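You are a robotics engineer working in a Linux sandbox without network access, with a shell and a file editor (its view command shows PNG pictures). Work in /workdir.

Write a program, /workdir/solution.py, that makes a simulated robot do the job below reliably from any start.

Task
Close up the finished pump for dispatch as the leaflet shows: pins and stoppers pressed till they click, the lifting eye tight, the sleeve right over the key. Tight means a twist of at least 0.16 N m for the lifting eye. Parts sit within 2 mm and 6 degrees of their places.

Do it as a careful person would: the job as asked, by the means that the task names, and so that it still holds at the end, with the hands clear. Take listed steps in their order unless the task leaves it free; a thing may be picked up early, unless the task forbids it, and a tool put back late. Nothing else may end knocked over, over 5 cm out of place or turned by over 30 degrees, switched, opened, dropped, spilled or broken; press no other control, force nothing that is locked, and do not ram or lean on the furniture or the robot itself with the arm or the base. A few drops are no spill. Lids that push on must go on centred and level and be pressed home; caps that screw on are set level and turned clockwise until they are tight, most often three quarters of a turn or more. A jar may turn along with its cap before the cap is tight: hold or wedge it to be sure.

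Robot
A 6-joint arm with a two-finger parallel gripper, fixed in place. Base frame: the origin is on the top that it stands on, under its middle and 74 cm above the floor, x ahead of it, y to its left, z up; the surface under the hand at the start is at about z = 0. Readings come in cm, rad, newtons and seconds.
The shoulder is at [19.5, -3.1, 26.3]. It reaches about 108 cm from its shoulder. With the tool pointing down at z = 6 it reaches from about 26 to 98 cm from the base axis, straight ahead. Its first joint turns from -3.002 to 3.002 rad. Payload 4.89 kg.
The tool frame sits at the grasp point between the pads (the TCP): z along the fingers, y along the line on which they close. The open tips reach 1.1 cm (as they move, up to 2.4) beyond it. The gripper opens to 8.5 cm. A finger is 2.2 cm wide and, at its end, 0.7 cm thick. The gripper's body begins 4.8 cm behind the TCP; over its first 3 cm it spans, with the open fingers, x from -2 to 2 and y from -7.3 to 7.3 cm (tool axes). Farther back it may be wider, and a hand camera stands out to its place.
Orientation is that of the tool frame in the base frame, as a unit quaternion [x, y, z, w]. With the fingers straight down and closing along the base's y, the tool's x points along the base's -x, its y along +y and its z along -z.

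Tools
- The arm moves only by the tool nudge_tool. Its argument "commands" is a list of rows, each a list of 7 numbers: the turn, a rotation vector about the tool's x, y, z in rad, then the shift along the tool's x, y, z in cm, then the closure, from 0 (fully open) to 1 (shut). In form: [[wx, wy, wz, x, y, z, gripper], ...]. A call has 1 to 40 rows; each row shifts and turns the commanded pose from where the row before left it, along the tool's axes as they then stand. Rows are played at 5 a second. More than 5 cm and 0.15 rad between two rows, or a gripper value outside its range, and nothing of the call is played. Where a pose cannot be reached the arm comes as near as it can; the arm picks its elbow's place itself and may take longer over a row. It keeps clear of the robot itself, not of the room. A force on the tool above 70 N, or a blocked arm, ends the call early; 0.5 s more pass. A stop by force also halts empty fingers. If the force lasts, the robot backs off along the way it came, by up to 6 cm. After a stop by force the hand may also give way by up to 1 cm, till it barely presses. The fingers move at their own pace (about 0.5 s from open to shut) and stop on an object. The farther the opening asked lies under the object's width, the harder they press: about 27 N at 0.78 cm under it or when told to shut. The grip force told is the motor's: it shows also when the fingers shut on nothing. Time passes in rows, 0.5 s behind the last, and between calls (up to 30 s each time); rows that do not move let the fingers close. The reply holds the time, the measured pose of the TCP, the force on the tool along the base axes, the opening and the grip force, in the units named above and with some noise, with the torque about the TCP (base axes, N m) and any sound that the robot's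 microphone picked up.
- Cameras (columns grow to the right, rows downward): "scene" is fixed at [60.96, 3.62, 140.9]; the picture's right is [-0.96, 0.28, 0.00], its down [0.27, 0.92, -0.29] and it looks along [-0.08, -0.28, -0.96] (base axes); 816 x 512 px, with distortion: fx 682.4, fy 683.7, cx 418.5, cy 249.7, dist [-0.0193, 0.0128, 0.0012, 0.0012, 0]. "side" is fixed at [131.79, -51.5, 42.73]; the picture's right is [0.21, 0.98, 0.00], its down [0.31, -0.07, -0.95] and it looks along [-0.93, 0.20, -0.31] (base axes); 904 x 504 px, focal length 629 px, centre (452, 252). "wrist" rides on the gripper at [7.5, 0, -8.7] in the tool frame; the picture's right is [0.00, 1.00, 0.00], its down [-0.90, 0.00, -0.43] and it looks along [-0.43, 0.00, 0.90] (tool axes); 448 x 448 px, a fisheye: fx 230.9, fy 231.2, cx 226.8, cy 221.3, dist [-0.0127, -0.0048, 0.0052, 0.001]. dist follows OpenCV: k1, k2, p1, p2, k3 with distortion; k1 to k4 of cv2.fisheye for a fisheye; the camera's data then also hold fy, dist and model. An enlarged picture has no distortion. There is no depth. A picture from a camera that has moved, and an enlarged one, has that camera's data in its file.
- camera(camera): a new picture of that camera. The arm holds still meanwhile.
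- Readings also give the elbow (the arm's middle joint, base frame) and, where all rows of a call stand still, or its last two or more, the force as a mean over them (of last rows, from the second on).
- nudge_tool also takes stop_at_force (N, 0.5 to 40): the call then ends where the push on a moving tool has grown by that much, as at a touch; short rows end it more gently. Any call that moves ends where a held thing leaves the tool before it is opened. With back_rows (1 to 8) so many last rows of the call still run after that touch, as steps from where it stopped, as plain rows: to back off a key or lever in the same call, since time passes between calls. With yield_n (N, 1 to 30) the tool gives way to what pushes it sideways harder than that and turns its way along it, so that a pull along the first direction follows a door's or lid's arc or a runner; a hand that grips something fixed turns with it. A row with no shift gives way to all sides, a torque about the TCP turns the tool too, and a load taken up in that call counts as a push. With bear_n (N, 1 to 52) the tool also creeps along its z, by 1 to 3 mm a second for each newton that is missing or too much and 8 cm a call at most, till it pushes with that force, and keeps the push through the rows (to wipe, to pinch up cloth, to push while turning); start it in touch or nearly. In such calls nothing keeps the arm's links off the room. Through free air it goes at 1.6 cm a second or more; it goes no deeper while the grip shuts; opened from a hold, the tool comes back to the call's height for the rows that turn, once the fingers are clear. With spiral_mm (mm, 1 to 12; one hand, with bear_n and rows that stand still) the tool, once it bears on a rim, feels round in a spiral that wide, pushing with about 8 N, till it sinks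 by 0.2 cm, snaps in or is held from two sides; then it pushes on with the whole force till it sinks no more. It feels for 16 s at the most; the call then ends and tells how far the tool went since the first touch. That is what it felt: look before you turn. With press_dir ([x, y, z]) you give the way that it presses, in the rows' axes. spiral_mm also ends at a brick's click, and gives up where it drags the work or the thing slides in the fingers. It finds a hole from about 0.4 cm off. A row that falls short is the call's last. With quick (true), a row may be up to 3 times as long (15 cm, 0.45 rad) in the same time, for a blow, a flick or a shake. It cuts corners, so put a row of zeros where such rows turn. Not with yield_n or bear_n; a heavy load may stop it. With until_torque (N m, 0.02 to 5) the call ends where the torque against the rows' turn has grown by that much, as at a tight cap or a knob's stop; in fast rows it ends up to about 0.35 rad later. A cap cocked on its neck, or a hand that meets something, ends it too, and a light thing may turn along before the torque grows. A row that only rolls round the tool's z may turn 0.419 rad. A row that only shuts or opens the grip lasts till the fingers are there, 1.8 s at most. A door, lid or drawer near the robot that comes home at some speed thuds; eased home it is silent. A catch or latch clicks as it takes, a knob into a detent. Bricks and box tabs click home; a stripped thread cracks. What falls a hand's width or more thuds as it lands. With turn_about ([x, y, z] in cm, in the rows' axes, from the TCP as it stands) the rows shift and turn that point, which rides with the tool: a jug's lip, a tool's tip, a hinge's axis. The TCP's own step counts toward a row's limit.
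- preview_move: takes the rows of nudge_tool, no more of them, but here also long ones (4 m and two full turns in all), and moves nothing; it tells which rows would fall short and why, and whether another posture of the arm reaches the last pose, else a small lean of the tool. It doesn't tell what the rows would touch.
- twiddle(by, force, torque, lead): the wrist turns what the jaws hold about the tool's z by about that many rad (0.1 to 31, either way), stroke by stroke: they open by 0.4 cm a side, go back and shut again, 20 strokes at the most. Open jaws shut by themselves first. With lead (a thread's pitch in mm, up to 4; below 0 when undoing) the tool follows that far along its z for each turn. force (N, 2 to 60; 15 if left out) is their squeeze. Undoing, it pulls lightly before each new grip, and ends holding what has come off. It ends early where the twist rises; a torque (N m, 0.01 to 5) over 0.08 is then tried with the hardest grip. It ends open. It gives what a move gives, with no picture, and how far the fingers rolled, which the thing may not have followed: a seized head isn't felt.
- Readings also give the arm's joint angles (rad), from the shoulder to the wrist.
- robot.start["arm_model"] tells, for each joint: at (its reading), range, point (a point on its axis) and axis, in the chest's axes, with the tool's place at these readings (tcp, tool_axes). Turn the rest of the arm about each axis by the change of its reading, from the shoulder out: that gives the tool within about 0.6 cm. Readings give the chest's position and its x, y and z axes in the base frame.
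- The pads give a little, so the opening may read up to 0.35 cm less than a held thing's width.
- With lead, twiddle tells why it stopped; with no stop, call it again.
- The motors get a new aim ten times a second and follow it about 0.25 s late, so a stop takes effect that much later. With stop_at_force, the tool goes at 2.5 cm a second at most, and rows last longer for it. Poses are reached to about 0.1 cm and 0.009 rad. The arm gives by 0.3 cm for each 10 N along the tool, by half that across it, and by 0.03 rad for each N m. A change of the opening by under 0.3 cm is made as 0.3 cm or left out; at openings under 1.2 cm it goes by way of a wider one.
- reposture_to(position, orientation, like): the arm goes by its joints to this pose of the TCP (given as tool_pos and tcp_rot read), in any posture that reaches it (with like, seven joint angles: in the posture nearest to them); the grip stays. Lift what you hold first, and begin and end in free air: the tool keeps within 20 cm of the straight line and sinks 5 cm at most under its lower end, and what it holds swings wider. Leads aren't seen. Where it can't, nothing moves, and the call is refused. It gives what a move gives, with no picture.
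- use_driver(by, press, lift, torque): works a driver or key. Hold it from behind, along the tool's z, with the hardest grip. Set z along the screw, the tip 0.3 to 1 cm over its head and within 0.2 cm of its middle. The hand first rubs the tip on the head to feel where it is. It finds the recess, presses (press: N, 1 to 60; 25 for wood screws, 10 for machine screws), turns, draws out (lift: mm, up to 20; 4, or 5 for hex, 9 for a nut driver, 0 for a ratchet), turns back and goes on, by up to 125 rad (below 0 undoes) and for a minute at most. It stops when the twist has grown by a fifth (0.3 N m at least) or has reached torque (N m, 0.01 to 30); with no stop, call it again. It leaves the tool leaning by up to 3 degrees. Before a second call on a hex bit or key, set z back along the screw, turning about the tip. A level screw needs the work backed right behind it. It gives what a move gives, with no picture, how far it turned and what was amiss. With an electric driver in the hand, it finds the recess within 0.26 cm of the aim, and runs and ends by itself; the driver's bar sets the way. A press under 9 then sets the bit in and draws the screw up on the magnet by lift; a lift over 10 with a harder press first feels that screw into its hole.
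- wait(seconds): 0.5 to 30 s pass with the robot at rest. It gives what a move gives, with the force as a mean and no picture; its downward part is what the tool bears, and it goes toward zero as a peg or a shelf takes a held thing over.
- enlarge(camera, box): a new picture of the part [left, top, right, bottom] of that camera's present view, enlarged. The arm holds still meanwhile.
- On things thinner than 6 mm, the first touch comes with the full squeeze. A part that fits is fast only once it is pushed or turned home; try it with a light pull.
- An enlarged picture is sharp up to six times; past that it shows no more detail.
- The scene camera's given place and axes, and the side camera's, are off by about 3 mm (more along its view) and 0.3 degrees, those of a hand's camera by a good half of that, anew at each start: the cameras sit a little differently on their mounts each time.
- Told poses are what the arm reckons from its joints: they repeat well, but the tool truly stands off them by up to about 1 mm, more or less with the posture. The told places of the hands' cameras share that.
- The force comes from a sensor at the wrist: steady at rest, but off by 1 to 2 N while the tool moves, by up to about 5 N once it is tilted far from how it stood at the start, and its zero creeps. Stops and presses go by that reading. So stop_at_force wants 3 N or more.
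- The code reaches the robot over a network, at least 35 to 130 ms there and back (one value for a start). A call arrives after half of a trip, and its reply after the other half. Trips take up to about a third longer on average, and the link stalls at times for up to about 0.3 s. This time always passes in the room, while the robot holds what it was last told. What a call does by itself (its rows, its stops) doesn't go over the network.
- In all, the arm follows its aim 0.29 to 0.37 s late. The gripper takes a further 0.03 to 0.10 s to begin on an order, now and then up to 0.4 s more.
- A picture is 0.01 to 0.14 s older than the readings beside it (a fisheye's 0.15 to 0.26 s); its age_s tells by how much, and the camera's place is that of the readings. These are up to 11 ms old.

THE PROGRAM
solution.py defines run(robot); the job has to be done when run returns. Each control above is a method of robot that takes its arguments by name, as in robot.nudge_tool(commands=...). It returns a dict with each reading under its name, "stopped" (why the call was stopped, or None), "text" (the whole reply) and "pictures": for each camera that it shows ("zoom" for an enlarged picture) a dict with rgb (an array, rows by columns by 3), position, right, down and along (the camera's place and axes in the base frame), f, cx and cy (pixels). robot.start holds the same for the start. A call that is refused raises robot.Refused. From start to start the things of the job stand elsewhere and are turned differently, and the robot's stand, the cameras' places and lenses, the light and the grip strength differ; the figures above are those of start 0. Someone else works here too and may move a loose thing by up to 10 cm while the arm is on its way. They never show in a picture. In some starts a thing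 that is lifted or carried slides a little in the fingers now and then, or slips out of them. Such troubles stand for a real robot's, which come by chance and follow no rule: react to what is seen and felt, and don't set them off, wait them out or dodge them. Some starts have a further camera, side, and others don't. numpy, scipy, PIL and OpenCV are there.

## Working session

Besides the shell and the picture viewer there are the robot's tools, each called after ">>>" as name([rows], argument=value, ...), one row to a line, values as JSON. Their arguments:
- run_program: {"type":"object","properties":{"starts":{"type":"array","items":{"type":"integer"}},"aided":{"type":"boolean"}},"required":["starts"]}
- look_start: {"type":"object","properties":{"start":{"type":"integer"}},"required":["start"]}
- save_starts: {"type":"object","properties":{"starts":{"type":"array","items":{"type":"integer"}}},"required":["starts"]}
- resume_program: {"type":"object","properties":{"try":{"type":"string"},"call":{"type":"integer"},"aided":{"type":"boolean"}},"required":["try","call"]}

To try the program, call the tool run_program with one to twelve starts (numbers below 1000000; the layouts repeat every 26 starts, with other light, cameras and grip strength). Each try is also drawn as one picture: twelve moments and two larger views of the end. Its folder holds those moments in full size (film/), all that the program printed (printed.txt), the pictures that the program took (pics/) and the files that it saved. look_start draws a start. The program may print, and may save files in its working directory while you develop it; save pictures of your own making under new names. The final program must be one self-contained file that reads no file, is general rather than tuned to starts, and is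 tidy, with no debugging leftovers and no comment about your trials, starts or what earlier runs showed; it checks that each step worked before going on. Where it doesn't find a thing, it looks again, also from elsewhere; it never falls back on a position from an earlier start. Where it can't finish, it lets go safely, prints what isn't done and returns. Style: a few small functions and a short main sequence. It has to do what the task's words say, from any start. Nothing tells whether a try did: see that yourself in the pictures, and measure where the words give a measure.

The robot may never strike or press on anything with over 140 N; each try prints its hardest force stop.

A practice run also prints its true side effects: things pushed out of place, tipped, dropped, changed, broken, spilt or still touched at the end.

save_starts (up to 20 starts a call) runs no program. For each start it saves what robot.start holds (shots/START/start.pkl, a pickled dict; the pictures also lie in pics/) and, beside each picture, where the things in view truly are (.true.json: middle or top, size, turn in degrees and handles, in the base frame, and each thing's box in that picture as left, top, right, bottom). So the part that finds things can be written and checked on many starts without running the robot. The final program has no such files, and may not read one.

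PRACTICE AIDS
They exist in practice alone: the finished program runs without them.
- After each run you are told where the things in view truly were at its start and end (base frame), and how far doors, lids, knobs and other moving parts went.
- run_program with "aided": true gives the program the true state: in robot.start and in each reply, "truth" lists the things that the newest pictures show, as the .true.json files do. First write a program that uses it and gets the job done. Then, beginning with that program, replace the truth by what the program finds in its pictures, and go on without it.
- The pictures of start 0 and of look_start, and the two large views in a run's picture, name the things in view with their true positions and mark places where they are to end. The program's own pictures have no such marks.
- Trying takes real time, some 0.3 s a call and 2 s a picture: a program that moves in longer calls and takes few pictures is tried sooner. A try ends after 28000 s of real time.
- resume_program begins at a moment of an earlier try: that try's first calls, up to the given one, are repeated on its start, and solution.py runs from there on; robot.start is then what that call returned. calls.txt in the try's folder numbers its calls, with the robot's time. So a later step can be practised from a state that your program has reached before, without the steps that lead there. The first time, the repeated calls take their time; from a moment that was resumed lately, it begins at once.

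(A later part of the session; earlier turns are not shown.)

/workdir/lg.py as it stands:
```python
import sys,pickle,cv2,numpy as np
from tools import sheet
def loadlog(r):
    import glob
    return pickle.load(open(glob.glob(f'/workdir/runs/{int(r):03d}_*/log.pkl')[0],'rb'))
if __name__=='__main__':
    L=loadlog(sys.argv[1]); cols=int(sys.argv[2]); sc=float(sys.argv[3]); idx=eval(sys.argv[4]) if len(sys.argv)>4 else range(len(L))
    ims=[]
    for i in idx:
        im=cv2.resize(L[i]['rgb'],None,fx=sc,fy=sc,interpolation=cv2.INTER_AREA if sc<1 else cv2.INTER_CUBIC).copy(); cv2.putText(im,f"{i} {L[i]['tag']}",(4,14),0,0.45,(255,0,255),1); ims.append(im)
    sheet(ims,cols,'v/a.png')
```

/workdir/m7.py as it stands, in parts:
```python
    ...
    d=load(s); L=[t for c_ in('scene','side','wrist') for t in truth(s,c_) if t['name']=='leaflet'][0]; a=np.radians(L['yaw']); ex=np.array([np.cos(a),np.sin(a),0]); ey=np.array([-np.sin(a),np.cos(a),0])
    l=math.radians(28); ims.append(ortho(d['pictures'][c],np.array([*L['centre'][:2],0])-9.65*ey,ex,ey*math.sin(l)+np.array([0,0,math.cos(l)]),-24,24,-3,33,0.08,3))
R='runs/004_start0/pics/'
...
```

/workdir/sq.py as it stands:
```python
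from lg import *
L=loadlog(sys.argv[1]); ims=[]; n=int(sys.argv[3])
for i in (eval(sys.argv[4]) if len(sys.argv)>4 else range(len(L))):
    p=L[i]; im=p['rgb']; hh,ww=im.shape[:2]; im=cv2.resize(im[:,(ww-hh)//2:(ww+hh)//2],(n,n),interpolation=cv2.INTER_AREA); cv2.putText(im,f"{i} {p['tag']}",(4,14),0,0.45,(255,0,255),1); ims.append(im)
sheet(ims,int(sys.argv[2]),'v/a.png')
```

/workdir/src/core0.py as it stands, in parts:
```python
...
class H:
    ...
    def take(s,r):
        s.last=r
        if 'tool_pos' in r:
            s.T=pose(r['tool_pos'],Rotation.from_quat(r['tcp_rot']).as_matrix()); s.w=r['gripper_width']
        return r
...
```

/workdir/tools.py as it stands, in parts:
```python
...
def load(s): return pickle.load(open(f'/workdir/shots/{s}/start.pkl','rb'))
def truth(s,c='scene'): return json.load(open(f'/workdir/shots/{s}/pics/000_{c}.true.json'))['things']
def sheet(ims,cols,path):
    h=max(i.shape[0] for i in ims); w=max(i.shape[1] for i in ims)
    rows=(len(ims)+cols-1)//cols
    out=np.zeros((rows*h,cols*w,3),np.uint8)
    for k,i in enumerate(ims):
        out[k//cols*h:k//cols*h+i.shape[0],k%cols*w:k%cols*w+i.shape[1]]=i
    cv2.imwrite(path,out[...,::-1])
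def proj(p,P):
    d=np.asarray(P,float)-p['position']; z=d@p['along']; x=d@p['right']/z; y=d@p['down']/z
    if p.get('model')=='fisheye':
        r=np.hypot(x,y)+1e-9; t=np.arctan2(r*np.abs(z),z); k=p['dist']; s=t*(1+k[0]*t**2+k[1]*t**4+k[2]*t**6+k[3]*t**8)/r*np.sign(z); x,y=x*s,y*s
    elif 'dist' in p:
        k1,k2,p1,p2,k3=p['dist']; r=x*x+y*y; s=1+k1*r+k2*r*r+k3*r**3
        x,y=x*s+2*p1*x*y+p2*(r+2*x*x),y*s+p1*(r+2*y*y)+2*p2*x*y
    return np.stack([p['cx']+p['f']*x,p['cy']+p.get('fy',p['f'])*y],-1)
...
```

View /workdir/start0/pics/000_scene.png

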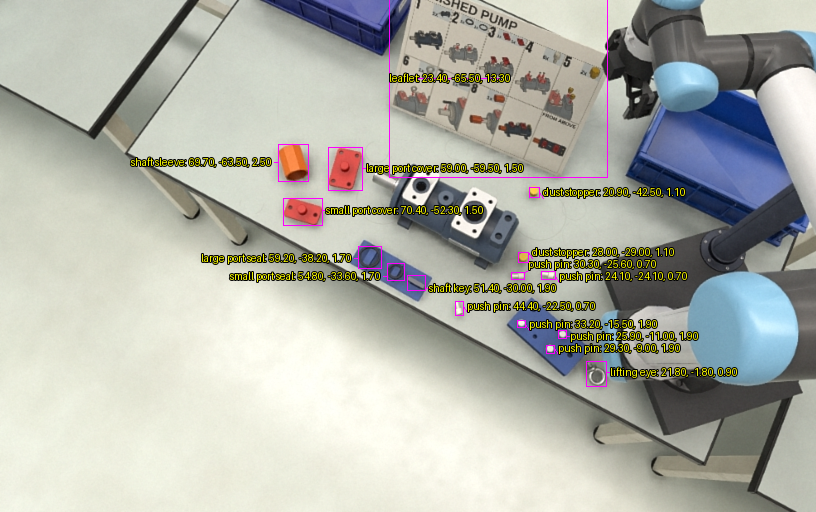

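```bash
cd /workdir && python3 - <<'E'
from tools import *
ims=[]
for s in range(26):
    im=load(s)['pictures']['scene']['rgb']; im=cv2.resize(im,(490,308),interpolation=cv2.INTER_AREA).copy(); cv2.putText(im,str(s),(4,16),0,0.6,(255,0,255),2); ims.append(im)
sheet(ims[:12],4,'v/a.png'); sheet(ims[12:],4,'v/b.png')
for s in range(26):
    st=load(s); p=st['pictures']['scene']; print(s,np.round(p['position']),np.round(p['along'],2),p['rgb'].shape,round(p['f']),np.round(st['tool_pos']))
print(json.dumps(truth(0)[:3]))
E
```

```text
0 [ 61.   4. 141.] [-0.08 -0.28 -0.96] (512, 816, 3) 682 [ 10. -45.  34.]
1 [ 59. -22. 106.] [-0.02  0.2  -0.98] (512, 816, 3) 555 [ 34. -28.  36.]
2 [-13.  78. 103.] [ 0.18 -0.16 -0.97] (512, 816, 3) 586 [-13.  47.  35.]
3 [ 70.  13. 108.] [-0.01 -0.13 -0.99] (512, 816, 3) 486 [ 50. -13.  30.]
4 [ 55.  -7. 108.] [-0.08 -0.29 -0.95] (512, 816, 3) 594 [ 32. -55.  38.]
5 [ 82. -34. 106.] [-0.27  0.16 -0.95] (512, 816, 3) 539 [50.  6. 33.]
6 [ 95. -39. 105.] [-0.35  0.18 -0.92] (512, 816, 3) 518 [48. 13. 38.]
7 [ 77. -21. 103.] [-0.22  0.06 -0.97] (512, 816, 3) 557 [ 38. -40.  33.]
8 [ 33. -47. 107.] [ 0.16  0.03 -0.99] (512, 816, 3) 489 [ 11. -54.  35.]
9 [ 56. -48. 108.] [ 0.02  0.33 -0.95] (512, 816, 3) 578 [49. 16. 31.]
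10 [ 74. -39. 102.] [-0.24  0.28 -0.93] (512, 816, 3) 593 [ 50. -13.  40.]
11 [ 70. -24. 106.] [-0.25 -0.18 -0.95] (512, 816, 3) 681 [ 26. -48.  34.]
12 [ 92.  29. 135.] [-0.2  -0.26 -0.94] (512, 816, 3) 682 [ 56. -31.  30.]
13 [ 26. -60. 109.] [ 0.18  0.13 -0.97] (512, 816, 3) 574 [ 52. -25.  37.]
14 [ 75. -15. 113.] [-0.09 -0.03 -1.  ] (512, 816, 3) 487 [52. 30. 31.]
15 [ 90. -26. 109.] [-0.19  0.13 -0.97] (512, 816, 3) 444 [55. -4. 31.]
16 [ 79.   6. 112.] [-0.19 -0.07 -0.98] (512, 816, 3) 541 [47. 35. 32.]
17 [ 33. -67. 110.] [ 0.01  0.2  -0.98] (512, 816, 3) 585 [ 53. -32.  36.]
18 [ 49. -35. 111.] [ 0.12  0.25 -0.96] (512, 816, 3) 627 [ 47. -44.  38.]
19 [ 67. -36. 109.] [-0.03  0.2  -0.98] (512, 816, 3) 541 [49. 23. 34.]
20 [ 84. -18. 142.] [-0.17  0.12 -0.98] (512, 816, 3) 682 [60.  5. 35.]
21 [ 64. -28. 110.] [-0.14 -0.1  -0.99] (512, 816, 3) 557 [ 30. -37.  33.]
22 [ 87. -43. 107.] [-0.28  0.18 -0.94] (512, 816, 3) 513 [ 41. -28.  39.]
23 [ 57.  30. 144.] [ 0.05 -0.25 -0.97] (512, 816, 3) 682 [60. -8. 33.]
24 [ 53.  34. 108.] [-0.12  0.07 -0.99] (512, 816, 3) 536 [-3. 58. 30.]
25 [ 47.  32. 109.] [ 0.01  0.17 -0.99] (512, 816, 3) 602 [55. 28. 37.]
[{"name": "large port seal", "centre": [59.2, -38.2, 1.7], "size": [4.7, 4.7, 0.5], "yaw": 134.0, "tilt": 0, "foot_top_z": [1.4, 1.9], "box": [358, 246, 381, 268]}, {"name": "large port cover", "centre": [59.0, -59.5, 1.5], "size": [5.6, 9.2, 2.9], "yaw": -29.0, "tilt": 0, "foot_top_z": [0.0, 2.9], "box": [328, 147, 362, 190]}, {"name": "small port seal", "centre": [54.8, -33.6, 1.7], "size": [3.4, 3.4, 0.5], "yaw": 134.0, "tilt": 0, "foot_top_z": [1.4, 1.9], "box": [387, 263, 404, 280]}]
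```

View /workdir/v/a.png

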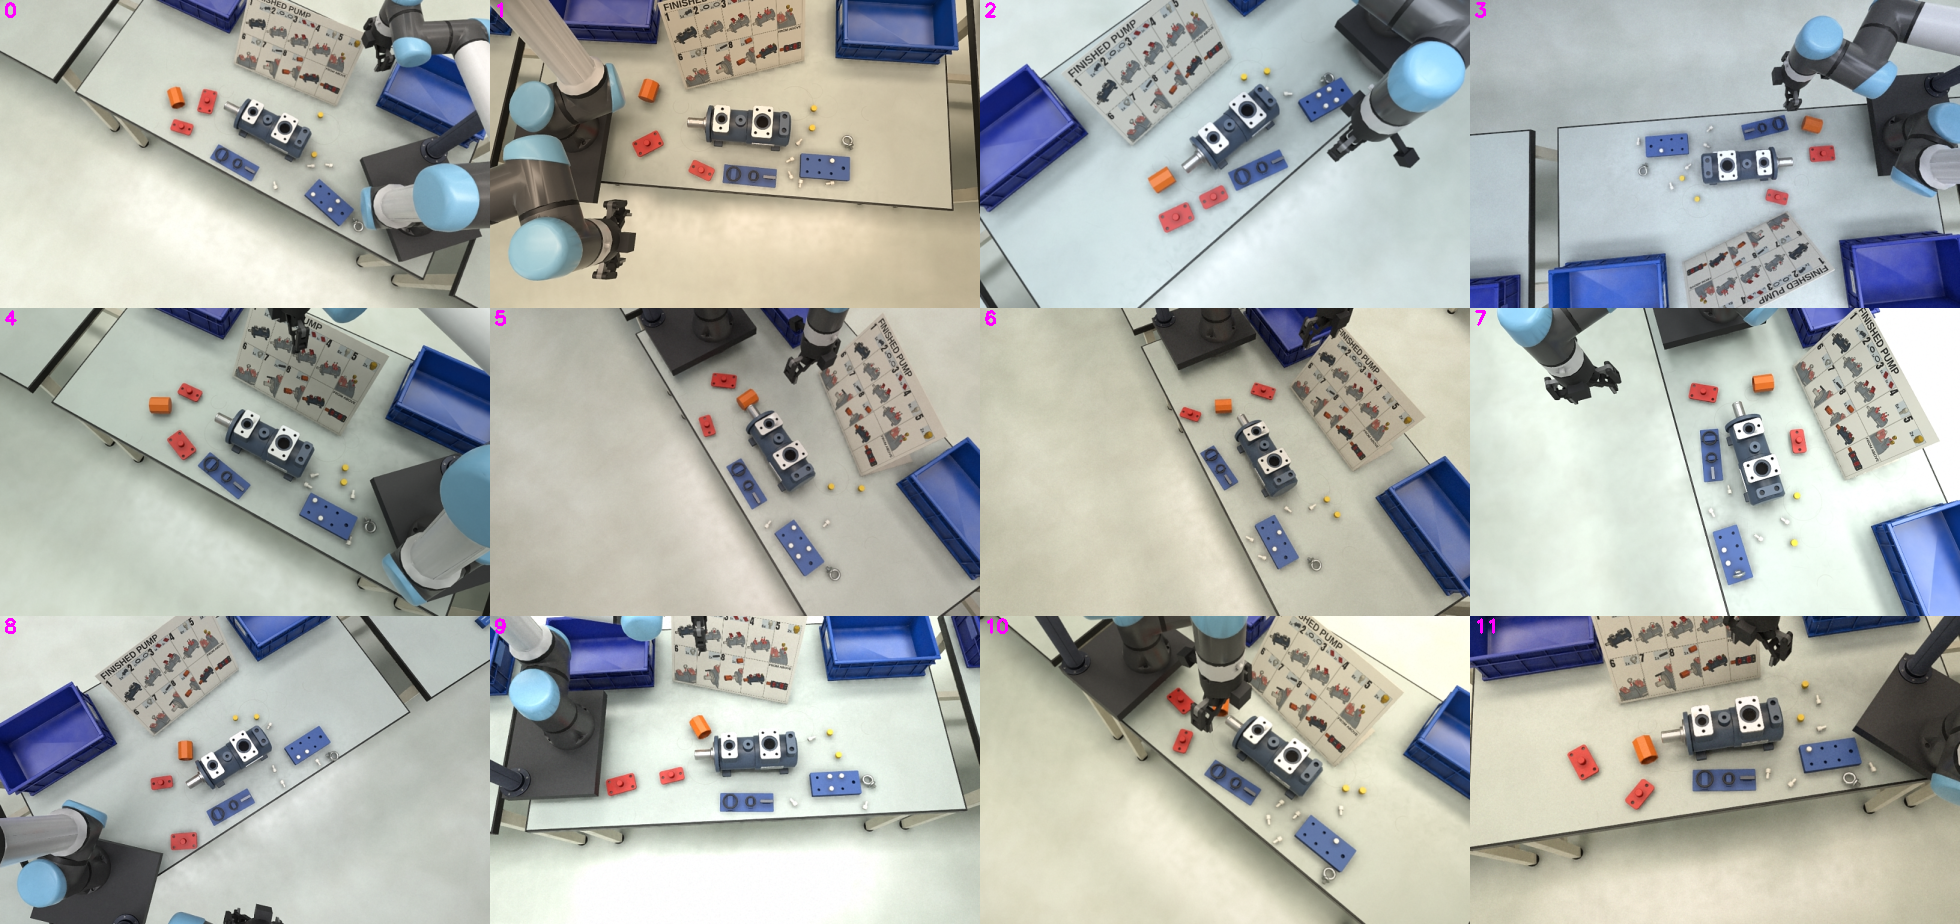

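View /workdir/v/b.png

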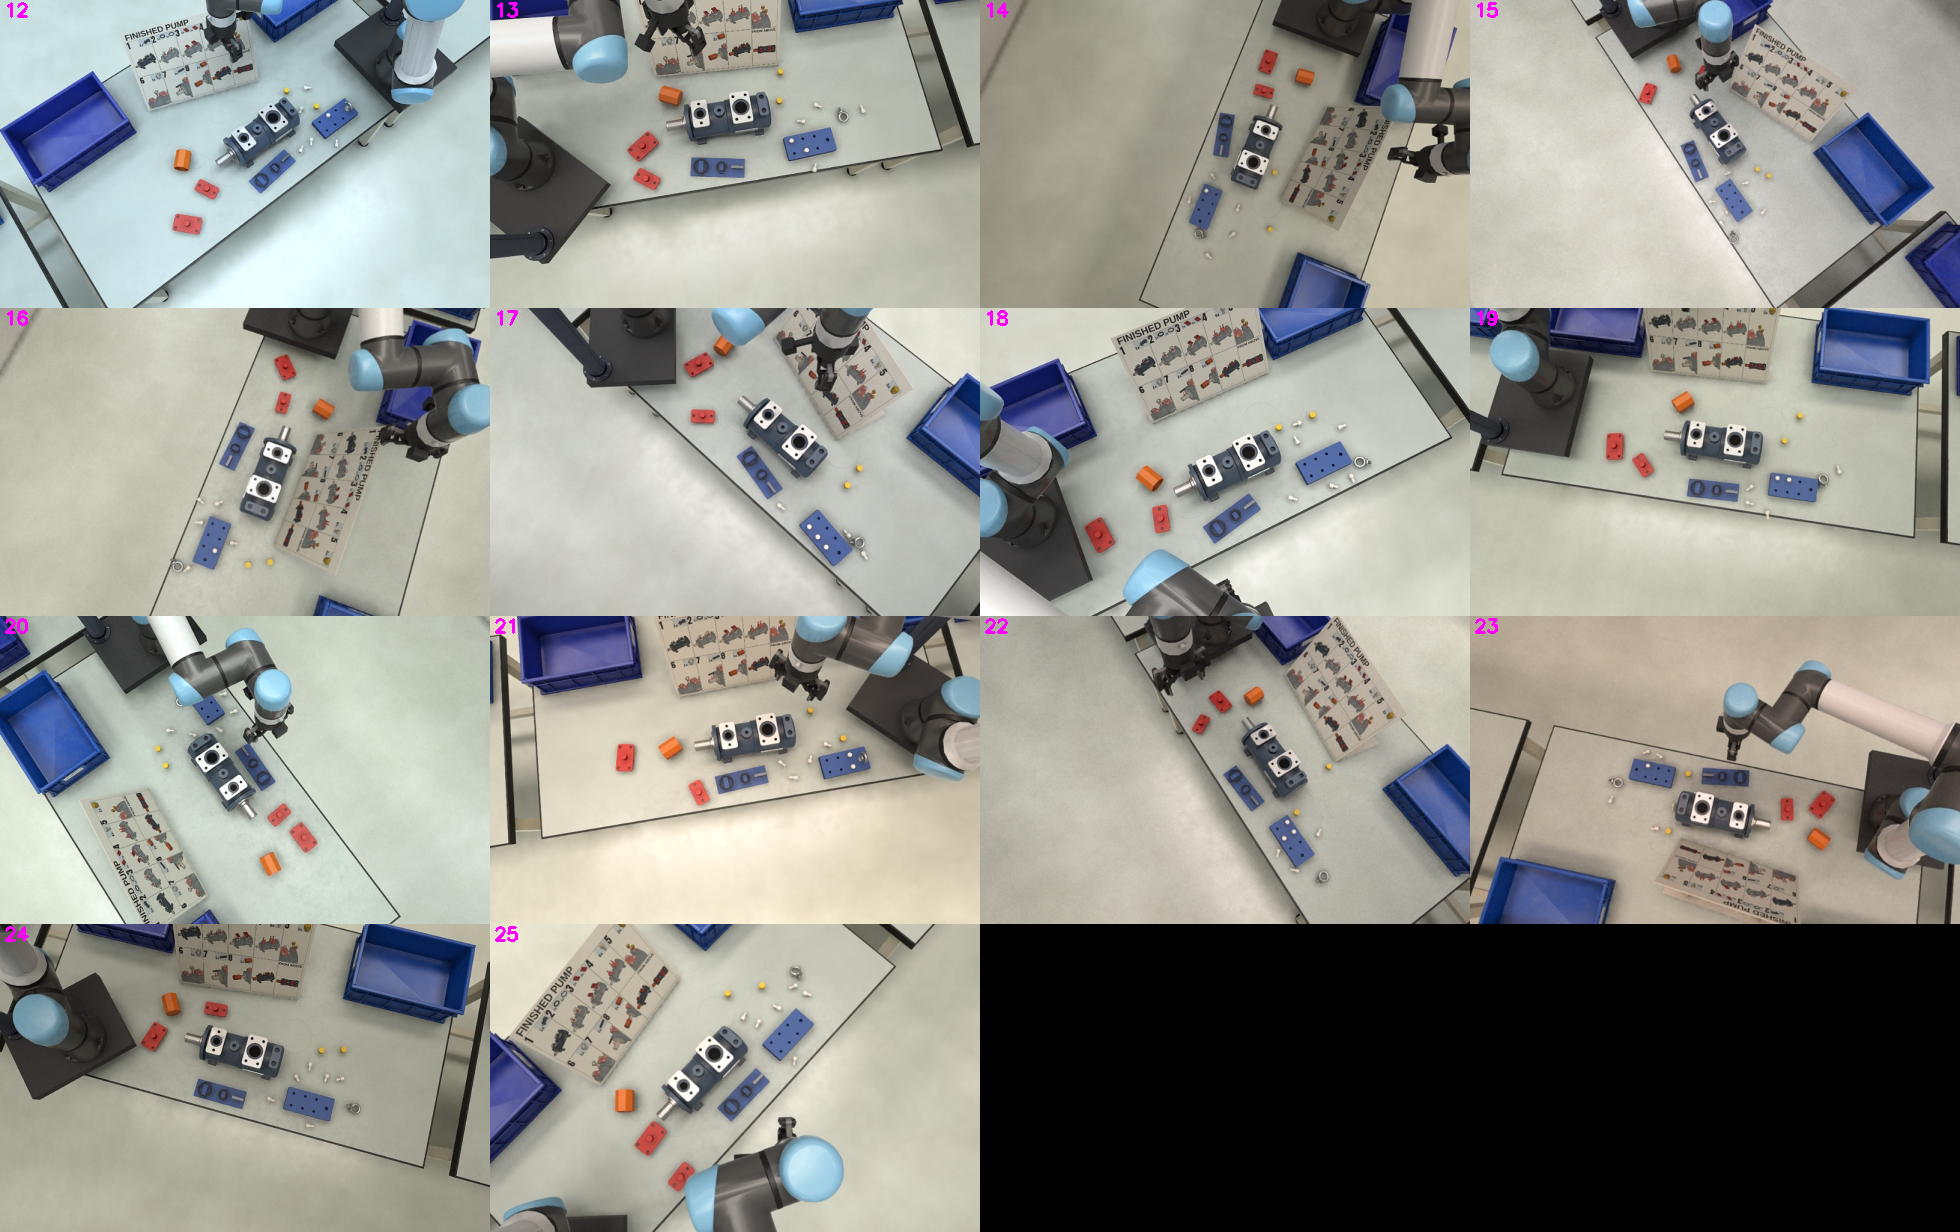

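```bash
cd /workdir && python3 - <<'E'
from lg import *
for r in (5,6,7,8):
    L=loadlog(r); print(r,[(i,p['tag']) for i,p in enumerate(L)])
print({k:(v if k!='rgb' else v.shape) for k,v in L[3].items()})
E
python3 sq.py 5 4 448 "range(12)"; cp v/a.png v/b.png; python3 sq.py 6 5 380
```

```text
5 [(0, 'pump 68 3.1'), (1, 'pump 58 3.1'), (2, 'pump 48 3.1'), (3, 'pump 68 1.7'), (4, 'pump 58 1.7'), (5, 'pump 48 1.7'), (6, 'pump 68 0.2'), (7, 'pump 58 0.2'), (8, 'pump 48 0.2'), (9, 'pump 68 -1.7'), (10, 'pump 58 -1.7'), (11, 'pump 48 -1.7'), (12, 'open 8.5'), (13, 'open 8.5'), (14, 'open 5'), (15, 'open 5'), (16, 'open 2'), (17, 'open 2'), (18, 'open 0'), (19, 'open 0'), (20, 'side'), (21, 'scene')]
6 [(0, 'lifting eye'), (1, 'dust stopper'), (2, 'shaft sleeve'), (3, 'large port cover'), (4, 'small port cover'), (5, 'push pin'), (6, 'shaft key'), (7, 'pump'), (8, 'pump'), (9, 'pump'), (10, 'pump'), (11, 'pump'), (12, 'pump'), (13, 'shaft sleeve'), (14, 'shaft sleeve'), (15, 'large port cover'), (16, 'large port cover'), (17, 'small port seal'), (18, 'small port seal'), (19, 'small port seal'), (20, 'lifting eye'), (21, 'lifting eye'), (22, 'dust stopper'), (23, 'dust stopper'), (24, 'small port cover'), (25, 'small port cover'), (26, 'hand'), (27, 'hand'), (28, 'hand'), (29, 'hand'), (30, 'hand'), (31, 'hand'), (32, 'hand'), (33, 'hand')]
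7 [(0, 'large port seal'), (1, 'large port seal'), (2, 'large port seal'), (3, 'large port seal'), (4, 'large port seal'), (5, 'large port seal'), (6, 'large port seal'), (7, 'large port seal'), (8, 'small port seal'), (9, 'small port seal'), (10, 'small port seal'), (11, 'small port seal'), (12, 'small port seal'), (13, 'small port seal'), (14, 'small port seal'), (15, 'small port seal'), (16, 'large port cover'), (17, 'large port cover'), (18, 'large port cover'), (19, 'large port cover'), (20, 'large port cover'), (21, 'large port cover'), (22, 'large port cover'), (23, 'large port cover'), (24, 'large port cover'), (25, 'large port cover'), (26, 'small port cover'), (27, 'small port cover'), (28, 'small port cover'), (29, 'small port cover'), (30, 'small port cover'), (31, 'small port cover'), (32, 'small port cover'), (33, 'small port cover'), (34, 'small port cover'), (35, 'small port cover'), (36, 'pin'), (37, 'pin'), (38, 'pin'), (39, 'pin'), (40, 'pin'), (41, 'pin'), (42, 'pin'), (43, 'pin'), (44, 'pin'), (45, 'pin'), (46, 'pin'), (47, 'pin'), (48, 'pin'), (49, 'pin'), (50, 'pin'), (51, 'pin'), (52, 'pin'), (53, 'pin'), (54, 'pin'), (55, 'pin')]
8 [(0, 'large port seal'), (1, 'large port seal'), (2, 'large port seal'), (3, 'large port seal'), (4, 'large port seal'), (5, 'large port seal'), (6, 'large port seal'), (7, 'large port seal'), (8, 'small port seal'), (9, 'small port seal'), (10, 'small port seal'), (11, 'small port seal'), (12, 'small port seal'), (13, 'small port seal'), (14, 'small port seal'), (15, 'small port seal'), (16, 'stopper'), (17, 'stopper'), (18, 'stopper'), (19, 'stopper'), (20, 'eye'), (21, 'eye'), (22, 'eye'), (23, 'eye'), (24, 'eye'), (25, 'eye'), (26, 'eye'), (27, 'eye'), (28, 'eye'), (29, 'eye'), (30, 'eye'), (31, 'eye'), (32, 'key'),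 (33, 'key'), (34, 'key'), (35, 'key'), (36, 'key'), (37, 'key'), (38, 'key'), (39, 'key')]
{'position': array([136.54, -22.41,  49.99]), 'right': array([0.1541, 0.9881, 0.    ]), 'down': array([ 0.416 , -0.0649, -0.9071]), 'along': array([-0.8962,  0.1398, -0.421 ]), 'f': 3485.0, 'cx': 694.0, 'cy': 131.4, 'age_s': 0.042, 'rgb': (504, 904, 3), 'T': array([[ 1.87382971e-01,  9.82262622e-01,  6.91110884e-03,
         4.62900000e+01],
       [ 9.82286654e-01, -1.87372958e-01, -2.07473450e-03,
        -1.54400000e+01],
       [-7.42979247e-04,  7.17745989e-03, -9.99973966e-01,
         6.26000000e+00],
       [ 0.00000000e+00,  0.00000000e+00,  0.00000000e+00,
         1.00000000e+00]]), 'tag': 'large port seal', 'w': 3.92}
```

View /workdir/v/b.png

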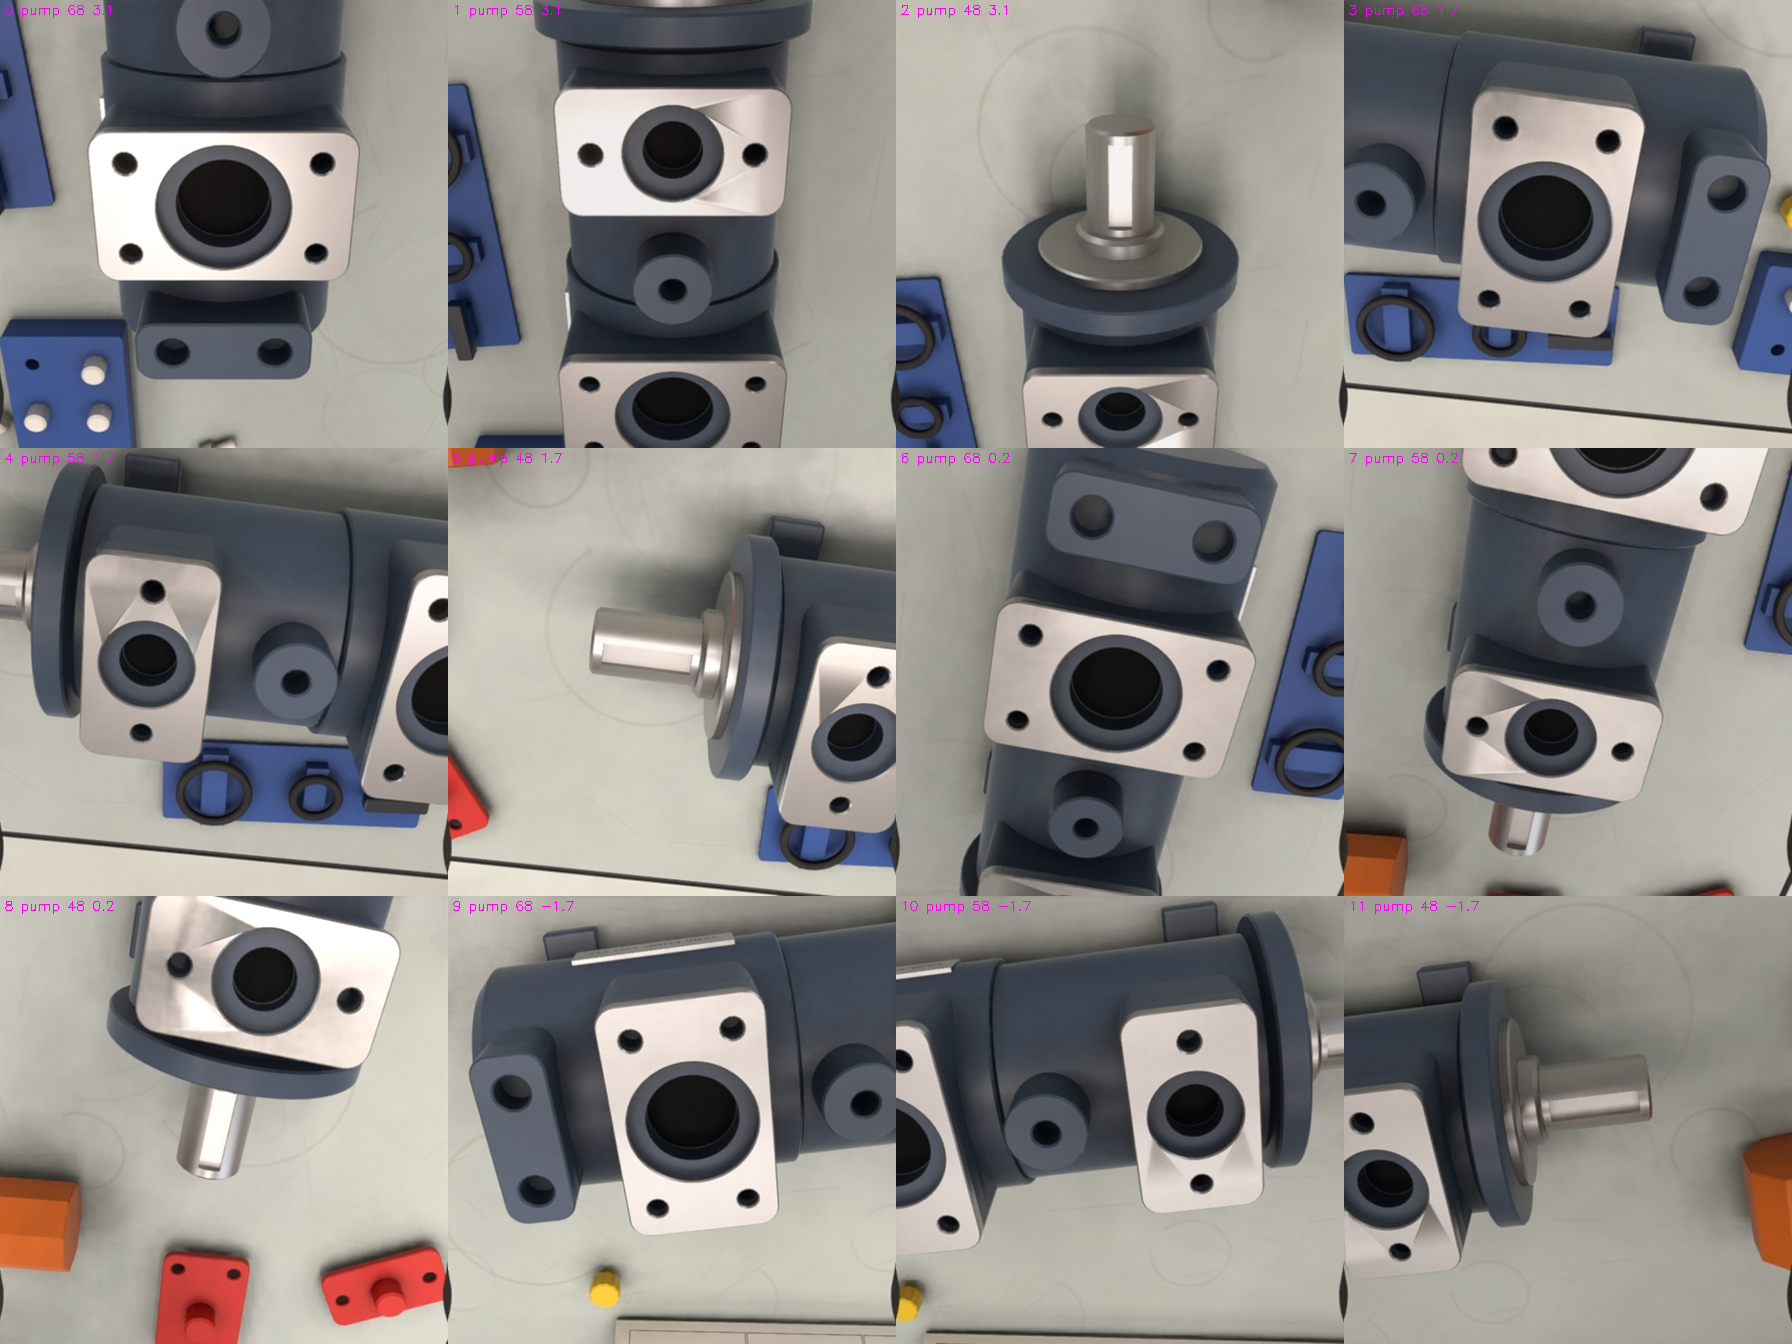

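View /workdir/v/a.png

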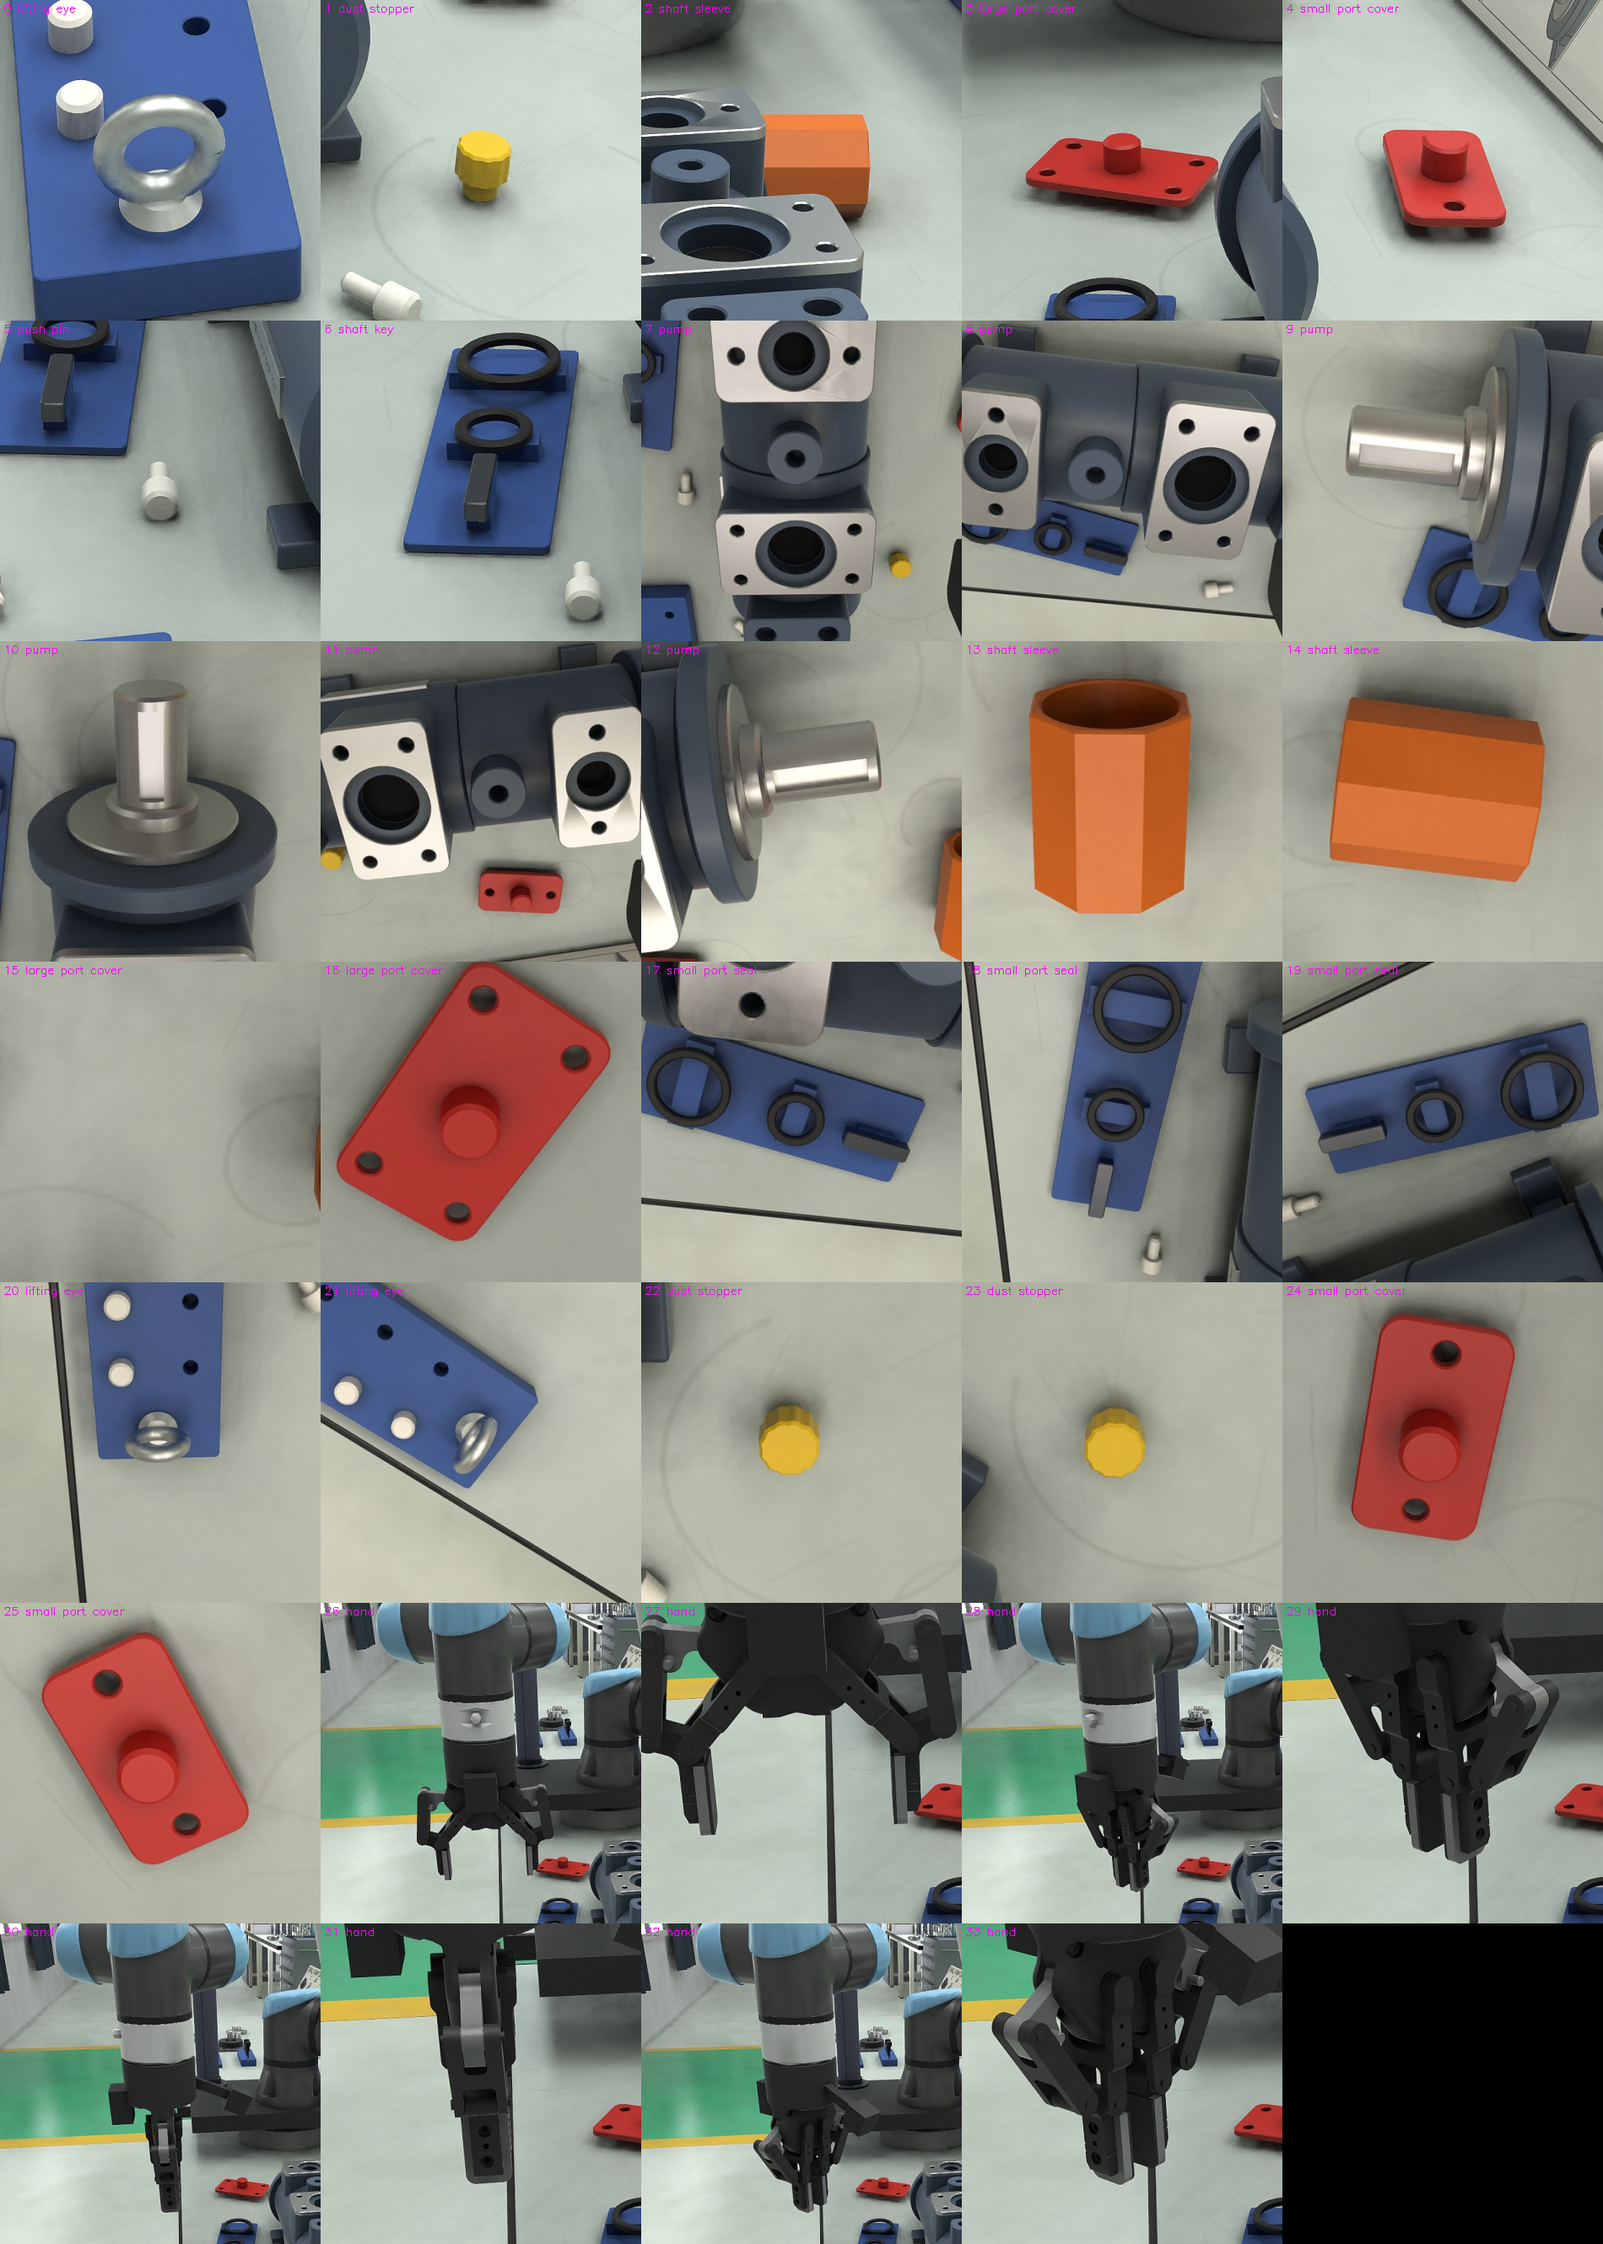

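```bash
cd /workdir && cat m6.py | head -60; cat src/e6.py | head -50; cat m4.py | head -50
```

```text
import pickle,re,collections,numpy as np
exec(open('src/core0.py').read()+open('src/kin0.py').read())
D=pickle.load(open('runs/010_start22/prev.pkl','rb'))
C=collections.Counter(); rows=[]
def seg(P,a,b):
    t=np.clip(((P-a)@(b-a))/((b-a)@(b-a)),0,1); return np.linalg.norm(P-a-t[:,None]*(b-a),axis=1)
def boxd(P,lo,hi): 
    d=np.maximum(lo-P,P-hi); return np.linalg.norm(np.maximum(d,0),axis=1)+np.minimum(d.max(1),0)
def gaps(T):
    q=joints(T); _,n,e,k,w=[a[0] for a in links(q)]; z=T[:3,2]; f=(w-k-13.4*n)/10
    L=lambda a,b,m=7: np.linspace(a,b,m)
    tool=lambda P: np.array(P)@T[:3,:3].T+T[:3,3]
    parts=dict(fore=(L(e,k+.7*n,12)[4:],4),w1=(L(k-1*n,k+13.4*n),4),w2=(L(k+13.4*n-2*f,w),4),w3=(L(w-2*z,w+14*z),4),
       cam=(tool([[8.2,0,-9.5]]),1.8),link=(tool([[0,s*5.8,-b] for s in(-1,1) for b in(3.5,6,8)]),1.8),tip=(tool([[0,s*4.8,.3] for s in(-1,1)]),1))
    out={}
    for a,(P,r) in parts.items():
        o=dict(base=seg(P,SHOULDER-16*UP,SHOULDER+2*UP)-6.2,sh=seg(P,SHOULDER,SHOULDER+15*n)-6.2,up=seg(P,SHOULDER+13.8*n,e+13.8*n)-5,plate=boxd(P,np.array([-13,-21.5,0]),np.array([14.5,12.5,10])))
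        if a=='fore': o.pop('up')
        if a in('cam','link','tip'): o['fore']=seg(P,e,k)-4
        for b,d in o.items(): out[a+'-'+b]=d.min()-r
    return q[0],out
for P,t in D:
    m=re.search(r'\(row (\d+): (.*?); short by ([\d.]+)',t)
    if not m: C['ok']+=1; i=len(P); why='ok'
    else: i=int(m[1])-1; why=m[2]; C[why]+=1
    if i==0: C['first']+=1; continue
    ok=[gaps(T) for T in P[max(0,i-6):i]]; q,g=ok[-1]; k=min(g,key=g.get)
    rows.append((why,k,g[k],q,i))
print(C)
for why in C:
    R=[r for r in rows if r[0]==why]
    if not R: continue
    print(why,'q range',np.nanmin([r[3] for r in R],0).round(2),np.nanmax([r[3] for r in R],0).round(2))
    if 'joint 3' in why: print(np.sort([r[3][2] for r in R]).round(2))
    by=collections.defaultdict(list)
    for r in R: by[r[1]].append(r[2])
    if 'joint' not in why:
      for k,v in by.items(): print('   ',k,len(v),np.percentile(v,[0,25,50,75,90,100]).round(1))
import re
def run(robot):
    h=H(robot)
    h.go(pose([58,-15,25],down(math.pi-.5)),hold=1)
    print(joints(h.T),h.last['joint angles'],links(joints(h.T))[0][0,:3,3])
    rng=np.random.default_rng(0); out=[]
    while len(out)<260:
        a=rng.uniform(-1.1,0.9); d=np.array([math.cos(a),math.sin(a),0]); z=rng.choice([3,4,5,8,12,18,24,30]); far=len(out)>=220
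        t=rng.uniform(0,1.1); az=a+(rng.normal(0,.5) if far else math.pi+rng.normal(0,1.2)); R=down(az,t)@turn([0,0,rng.choice([0,math.pi,rng.uniform(-3,3)])])
        P=[pose(np.array([6,0,z])+d*((72+k) if far else (48-k)),R) for k in range(38)]
        q=joints(np.array(P))
        if not np.isfinite(q[0]).all() or np.nanmax(np.abs(q[:,5]))>2.7: continue
        rows=h.rows(P,400,6)
        r=robot.preview_move(commands=rows); out.append((np.array(P),r['text']))
    pickle.dump(out,open('prev.pkl','wb'))
from ef import *; from lg import loadlog; from tools import sheet
L=loadlog(6)
Y,Z,X=(0,1,0),(0,0,1),(1,0,0)
def solve(idx,G,model,cam=None,reaches=(10,7,5,3,2,2),S={}):
    names=list(G); n=len(names)
    def draw(x,p):
        g=type('g',(),dict(zip(names,x))); q=corrected(p,x[n:] if cam is None else cam)
        R=turn([0,0,g.yaw]); o=np.array([g.X,g.Y,0])
        return proj(q,np.concatenate(model(g,R.T@(q['position']-o)))@R.T+o)
    P=[L[i] for i in idx]
    x,sd,e,W=fit(draw,list(G.values())+[0]*6,P,[S.get(k,0.03 if k=='yaw' else .3) for k in G]+[.2]*3+[.004]*3,reaches)
    print('; '.join(f'{k} {a:.3f}({b:.3f})' for k,a,b in zip(names,x,sd)), np.median(np.abs(e[W>.5])).round(2))
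    return x,[overlay(p,draw(x,p),1) for p in P]
def pump(g,eye):
    z=13.2; A=[circle([7.15,0,z],2.5,48),circle([-4.85,0,z],1.8,40),circle([.75,0,z],1.52,32),circle([7.15,0,12.69],1.78,32),circle([-4.85,0,12.69],1.08,32)]
    for s in(-1,1): A+=[circle([7.15+t*1.8,s*3.5,z],.44,16) for t in(-1,1)]+[circle([-4.85,s*2.9,z],.44,16)]
    return A
x,_=solve([7,8,11],dict(X=55,Y=-4.5,yaw=0),pump); cam=x[3:]; print(cam.round(4)); X0,Y0,yaw0=x[:3]
def sides(a,b,r,eye,n=10):
    a,b=np.array(a,float),np.array(b,float); u=(b-a)/np.linalg.norm(b-a); v=eye-a; v-=u*(v@u); d=np.linalg.norm(v); v/=d; w=np.cross(u,v); c=r/d
    return [line(a+o,b+o,n) for o in(r*(c*v+s*math.sqrt(1-c*c)*w) for s in(-1,1))]
def shaft(g,eye):
    zt=g.z+math.sqrt(g.r**2-g.kw**2)
    A=sides([-15.3,0,g.z],[-12.3,0,g.z],g.r,eye,20)+[line([g.k0+.1,s*g.kw,zt],[g.k1-.1,s*g.kw,zt],20) for s in(-1,1)]
    A+=[circle([k,0,g.z],g.r,6,Y,Z,1.3,1.84) for k in(g.k0,g.k1)]+[circle([g.end,0,g.z],g.r-.1,16,Y,Z,.6,2.5),circle([g.fx,0,g.z],g.fr,30,Y,Z,0.3,2.8),circle([g.px,0,g.z],g.pr,30,Y,Z,0.3,2.8),circle([g.cx,0,g.z],g.cr,16,Y,Z,0.6,2.5)]
    return A
x,ims=solve([9,10,12],dict(X=X0,Y=Y0,yaw=yaw0,z=6.2,r=1.5,kw=.55,k0=-15.3,k1=-11.15,end=-15.8,fx=-9.3,fr=5.6,px=-10.1,pr=3.8,cx=-10.8,cr=2),shaft,cam,(5,4,3,2,2),dict(X=1e-4,Y=1e-4,yaw=1e-5))
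def cover(holes):
    def m(g,eye):
        A=[circle([a*g.hx,b*g.hy,g.z],g.hr,20) for a,b in holes]+[circle([0,0,g.top],g.tr,30)]+sides([0,0,g.z+.3],[0,0,g.top-.3],g.kr,eye,4)
        for s in(-1,1): A+=[line([s*g.w,-3,g.z],[s*g.w,3,g.z],20),line([-1.3,s*g.l,g.z],[1.3,s*g.l,g.z])]
        return A
    return m
ims+=solve([24,25],dict(X=55,Y=11.5,yaw=math.radians(-101),z=1.2,hx=0,hy=2.9,hr=.48,top=2.9,tr=.88,kr=1,w=2.2,l=3.9),cover([(0,1),(0,-1)]),cam)[1]
ims+=solve([16],dict(X=30.5,Y=-13.1,yaw=math.radians(153),z=1.2,hx=1.8,hy=3.5,hr=.48,top=2.9,tr=.88,kr=1,w=2.8,l=4.6),cover([(1,1),(1,-1),(-1,1),(-1,-1)]),cam,S=dict(hx=1e-3,hy=1e-3))[1]
def rest(g,eye):
    A=[]
    for s in(-1,1): A+=[line([-8,s*g.w,g.z],[8,s*g.w,g.z],30),line([s*g.l,-2.5,g.z],[s*g.l,2.5,g.z]),line([g.kx-1.7,s*g.kw,g.kz],[g.kx+1.7,s*g.kw,g.kz]),line([g.kx+s*g.kl,-.3,g.kz],[g.kx+s*g.kl,.3,g.kz],3)]
    A+=[circle([g.ax,0,g.az],g.ar,40),circle([g.ax,0,g.az],g.ai,40),circle([g.bx,0,g.az],g.br,40),circle([g.bx,0,g.az],g.bi,40)]
    return A
ims+=solve([17,18,19],dict(X=51.4,Y=-16.4,yaw=math.radians(-11),w=3,l=8.5,z=.3,kx=6.2,kw=.5,kl=2,kz=2.3,ax=-5.2,az=1.65,ar=2.37,ai=1.85,bx=1.2,br=1.7,bi=1.15),rest,cam,(6,4,3,2,2))[1]
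def rack(g,eye):
    A=[circle([a,b,g.z],g.hr,16) for a,b in[(g.x0,g.hy),(g.x1,g.hy)]]
    for s in(-1,1): A+=[line([-7,s*g.w,g.z],[7,s*g.w,g.z],30)]
    A+=[line([g.l,-3,g.z],[g.l,3,g.z])]+[circle([a,-g.hy,g.top],g.tr,20) for a in(g.x0,g.x1)]
    return A
ims+=solve([20,21],dict(X=82.3,Y=-18.7,yaw=math.radians(1),w=3.7,l=7.7,z=2.2,x0=-1.9,x1=1.9,hy=2,hr=.42,top=3.3,tr=.55),rack,cam,(8,6,4,3,2,2))[1]
sheet(ims,4,'v/b.png')
```

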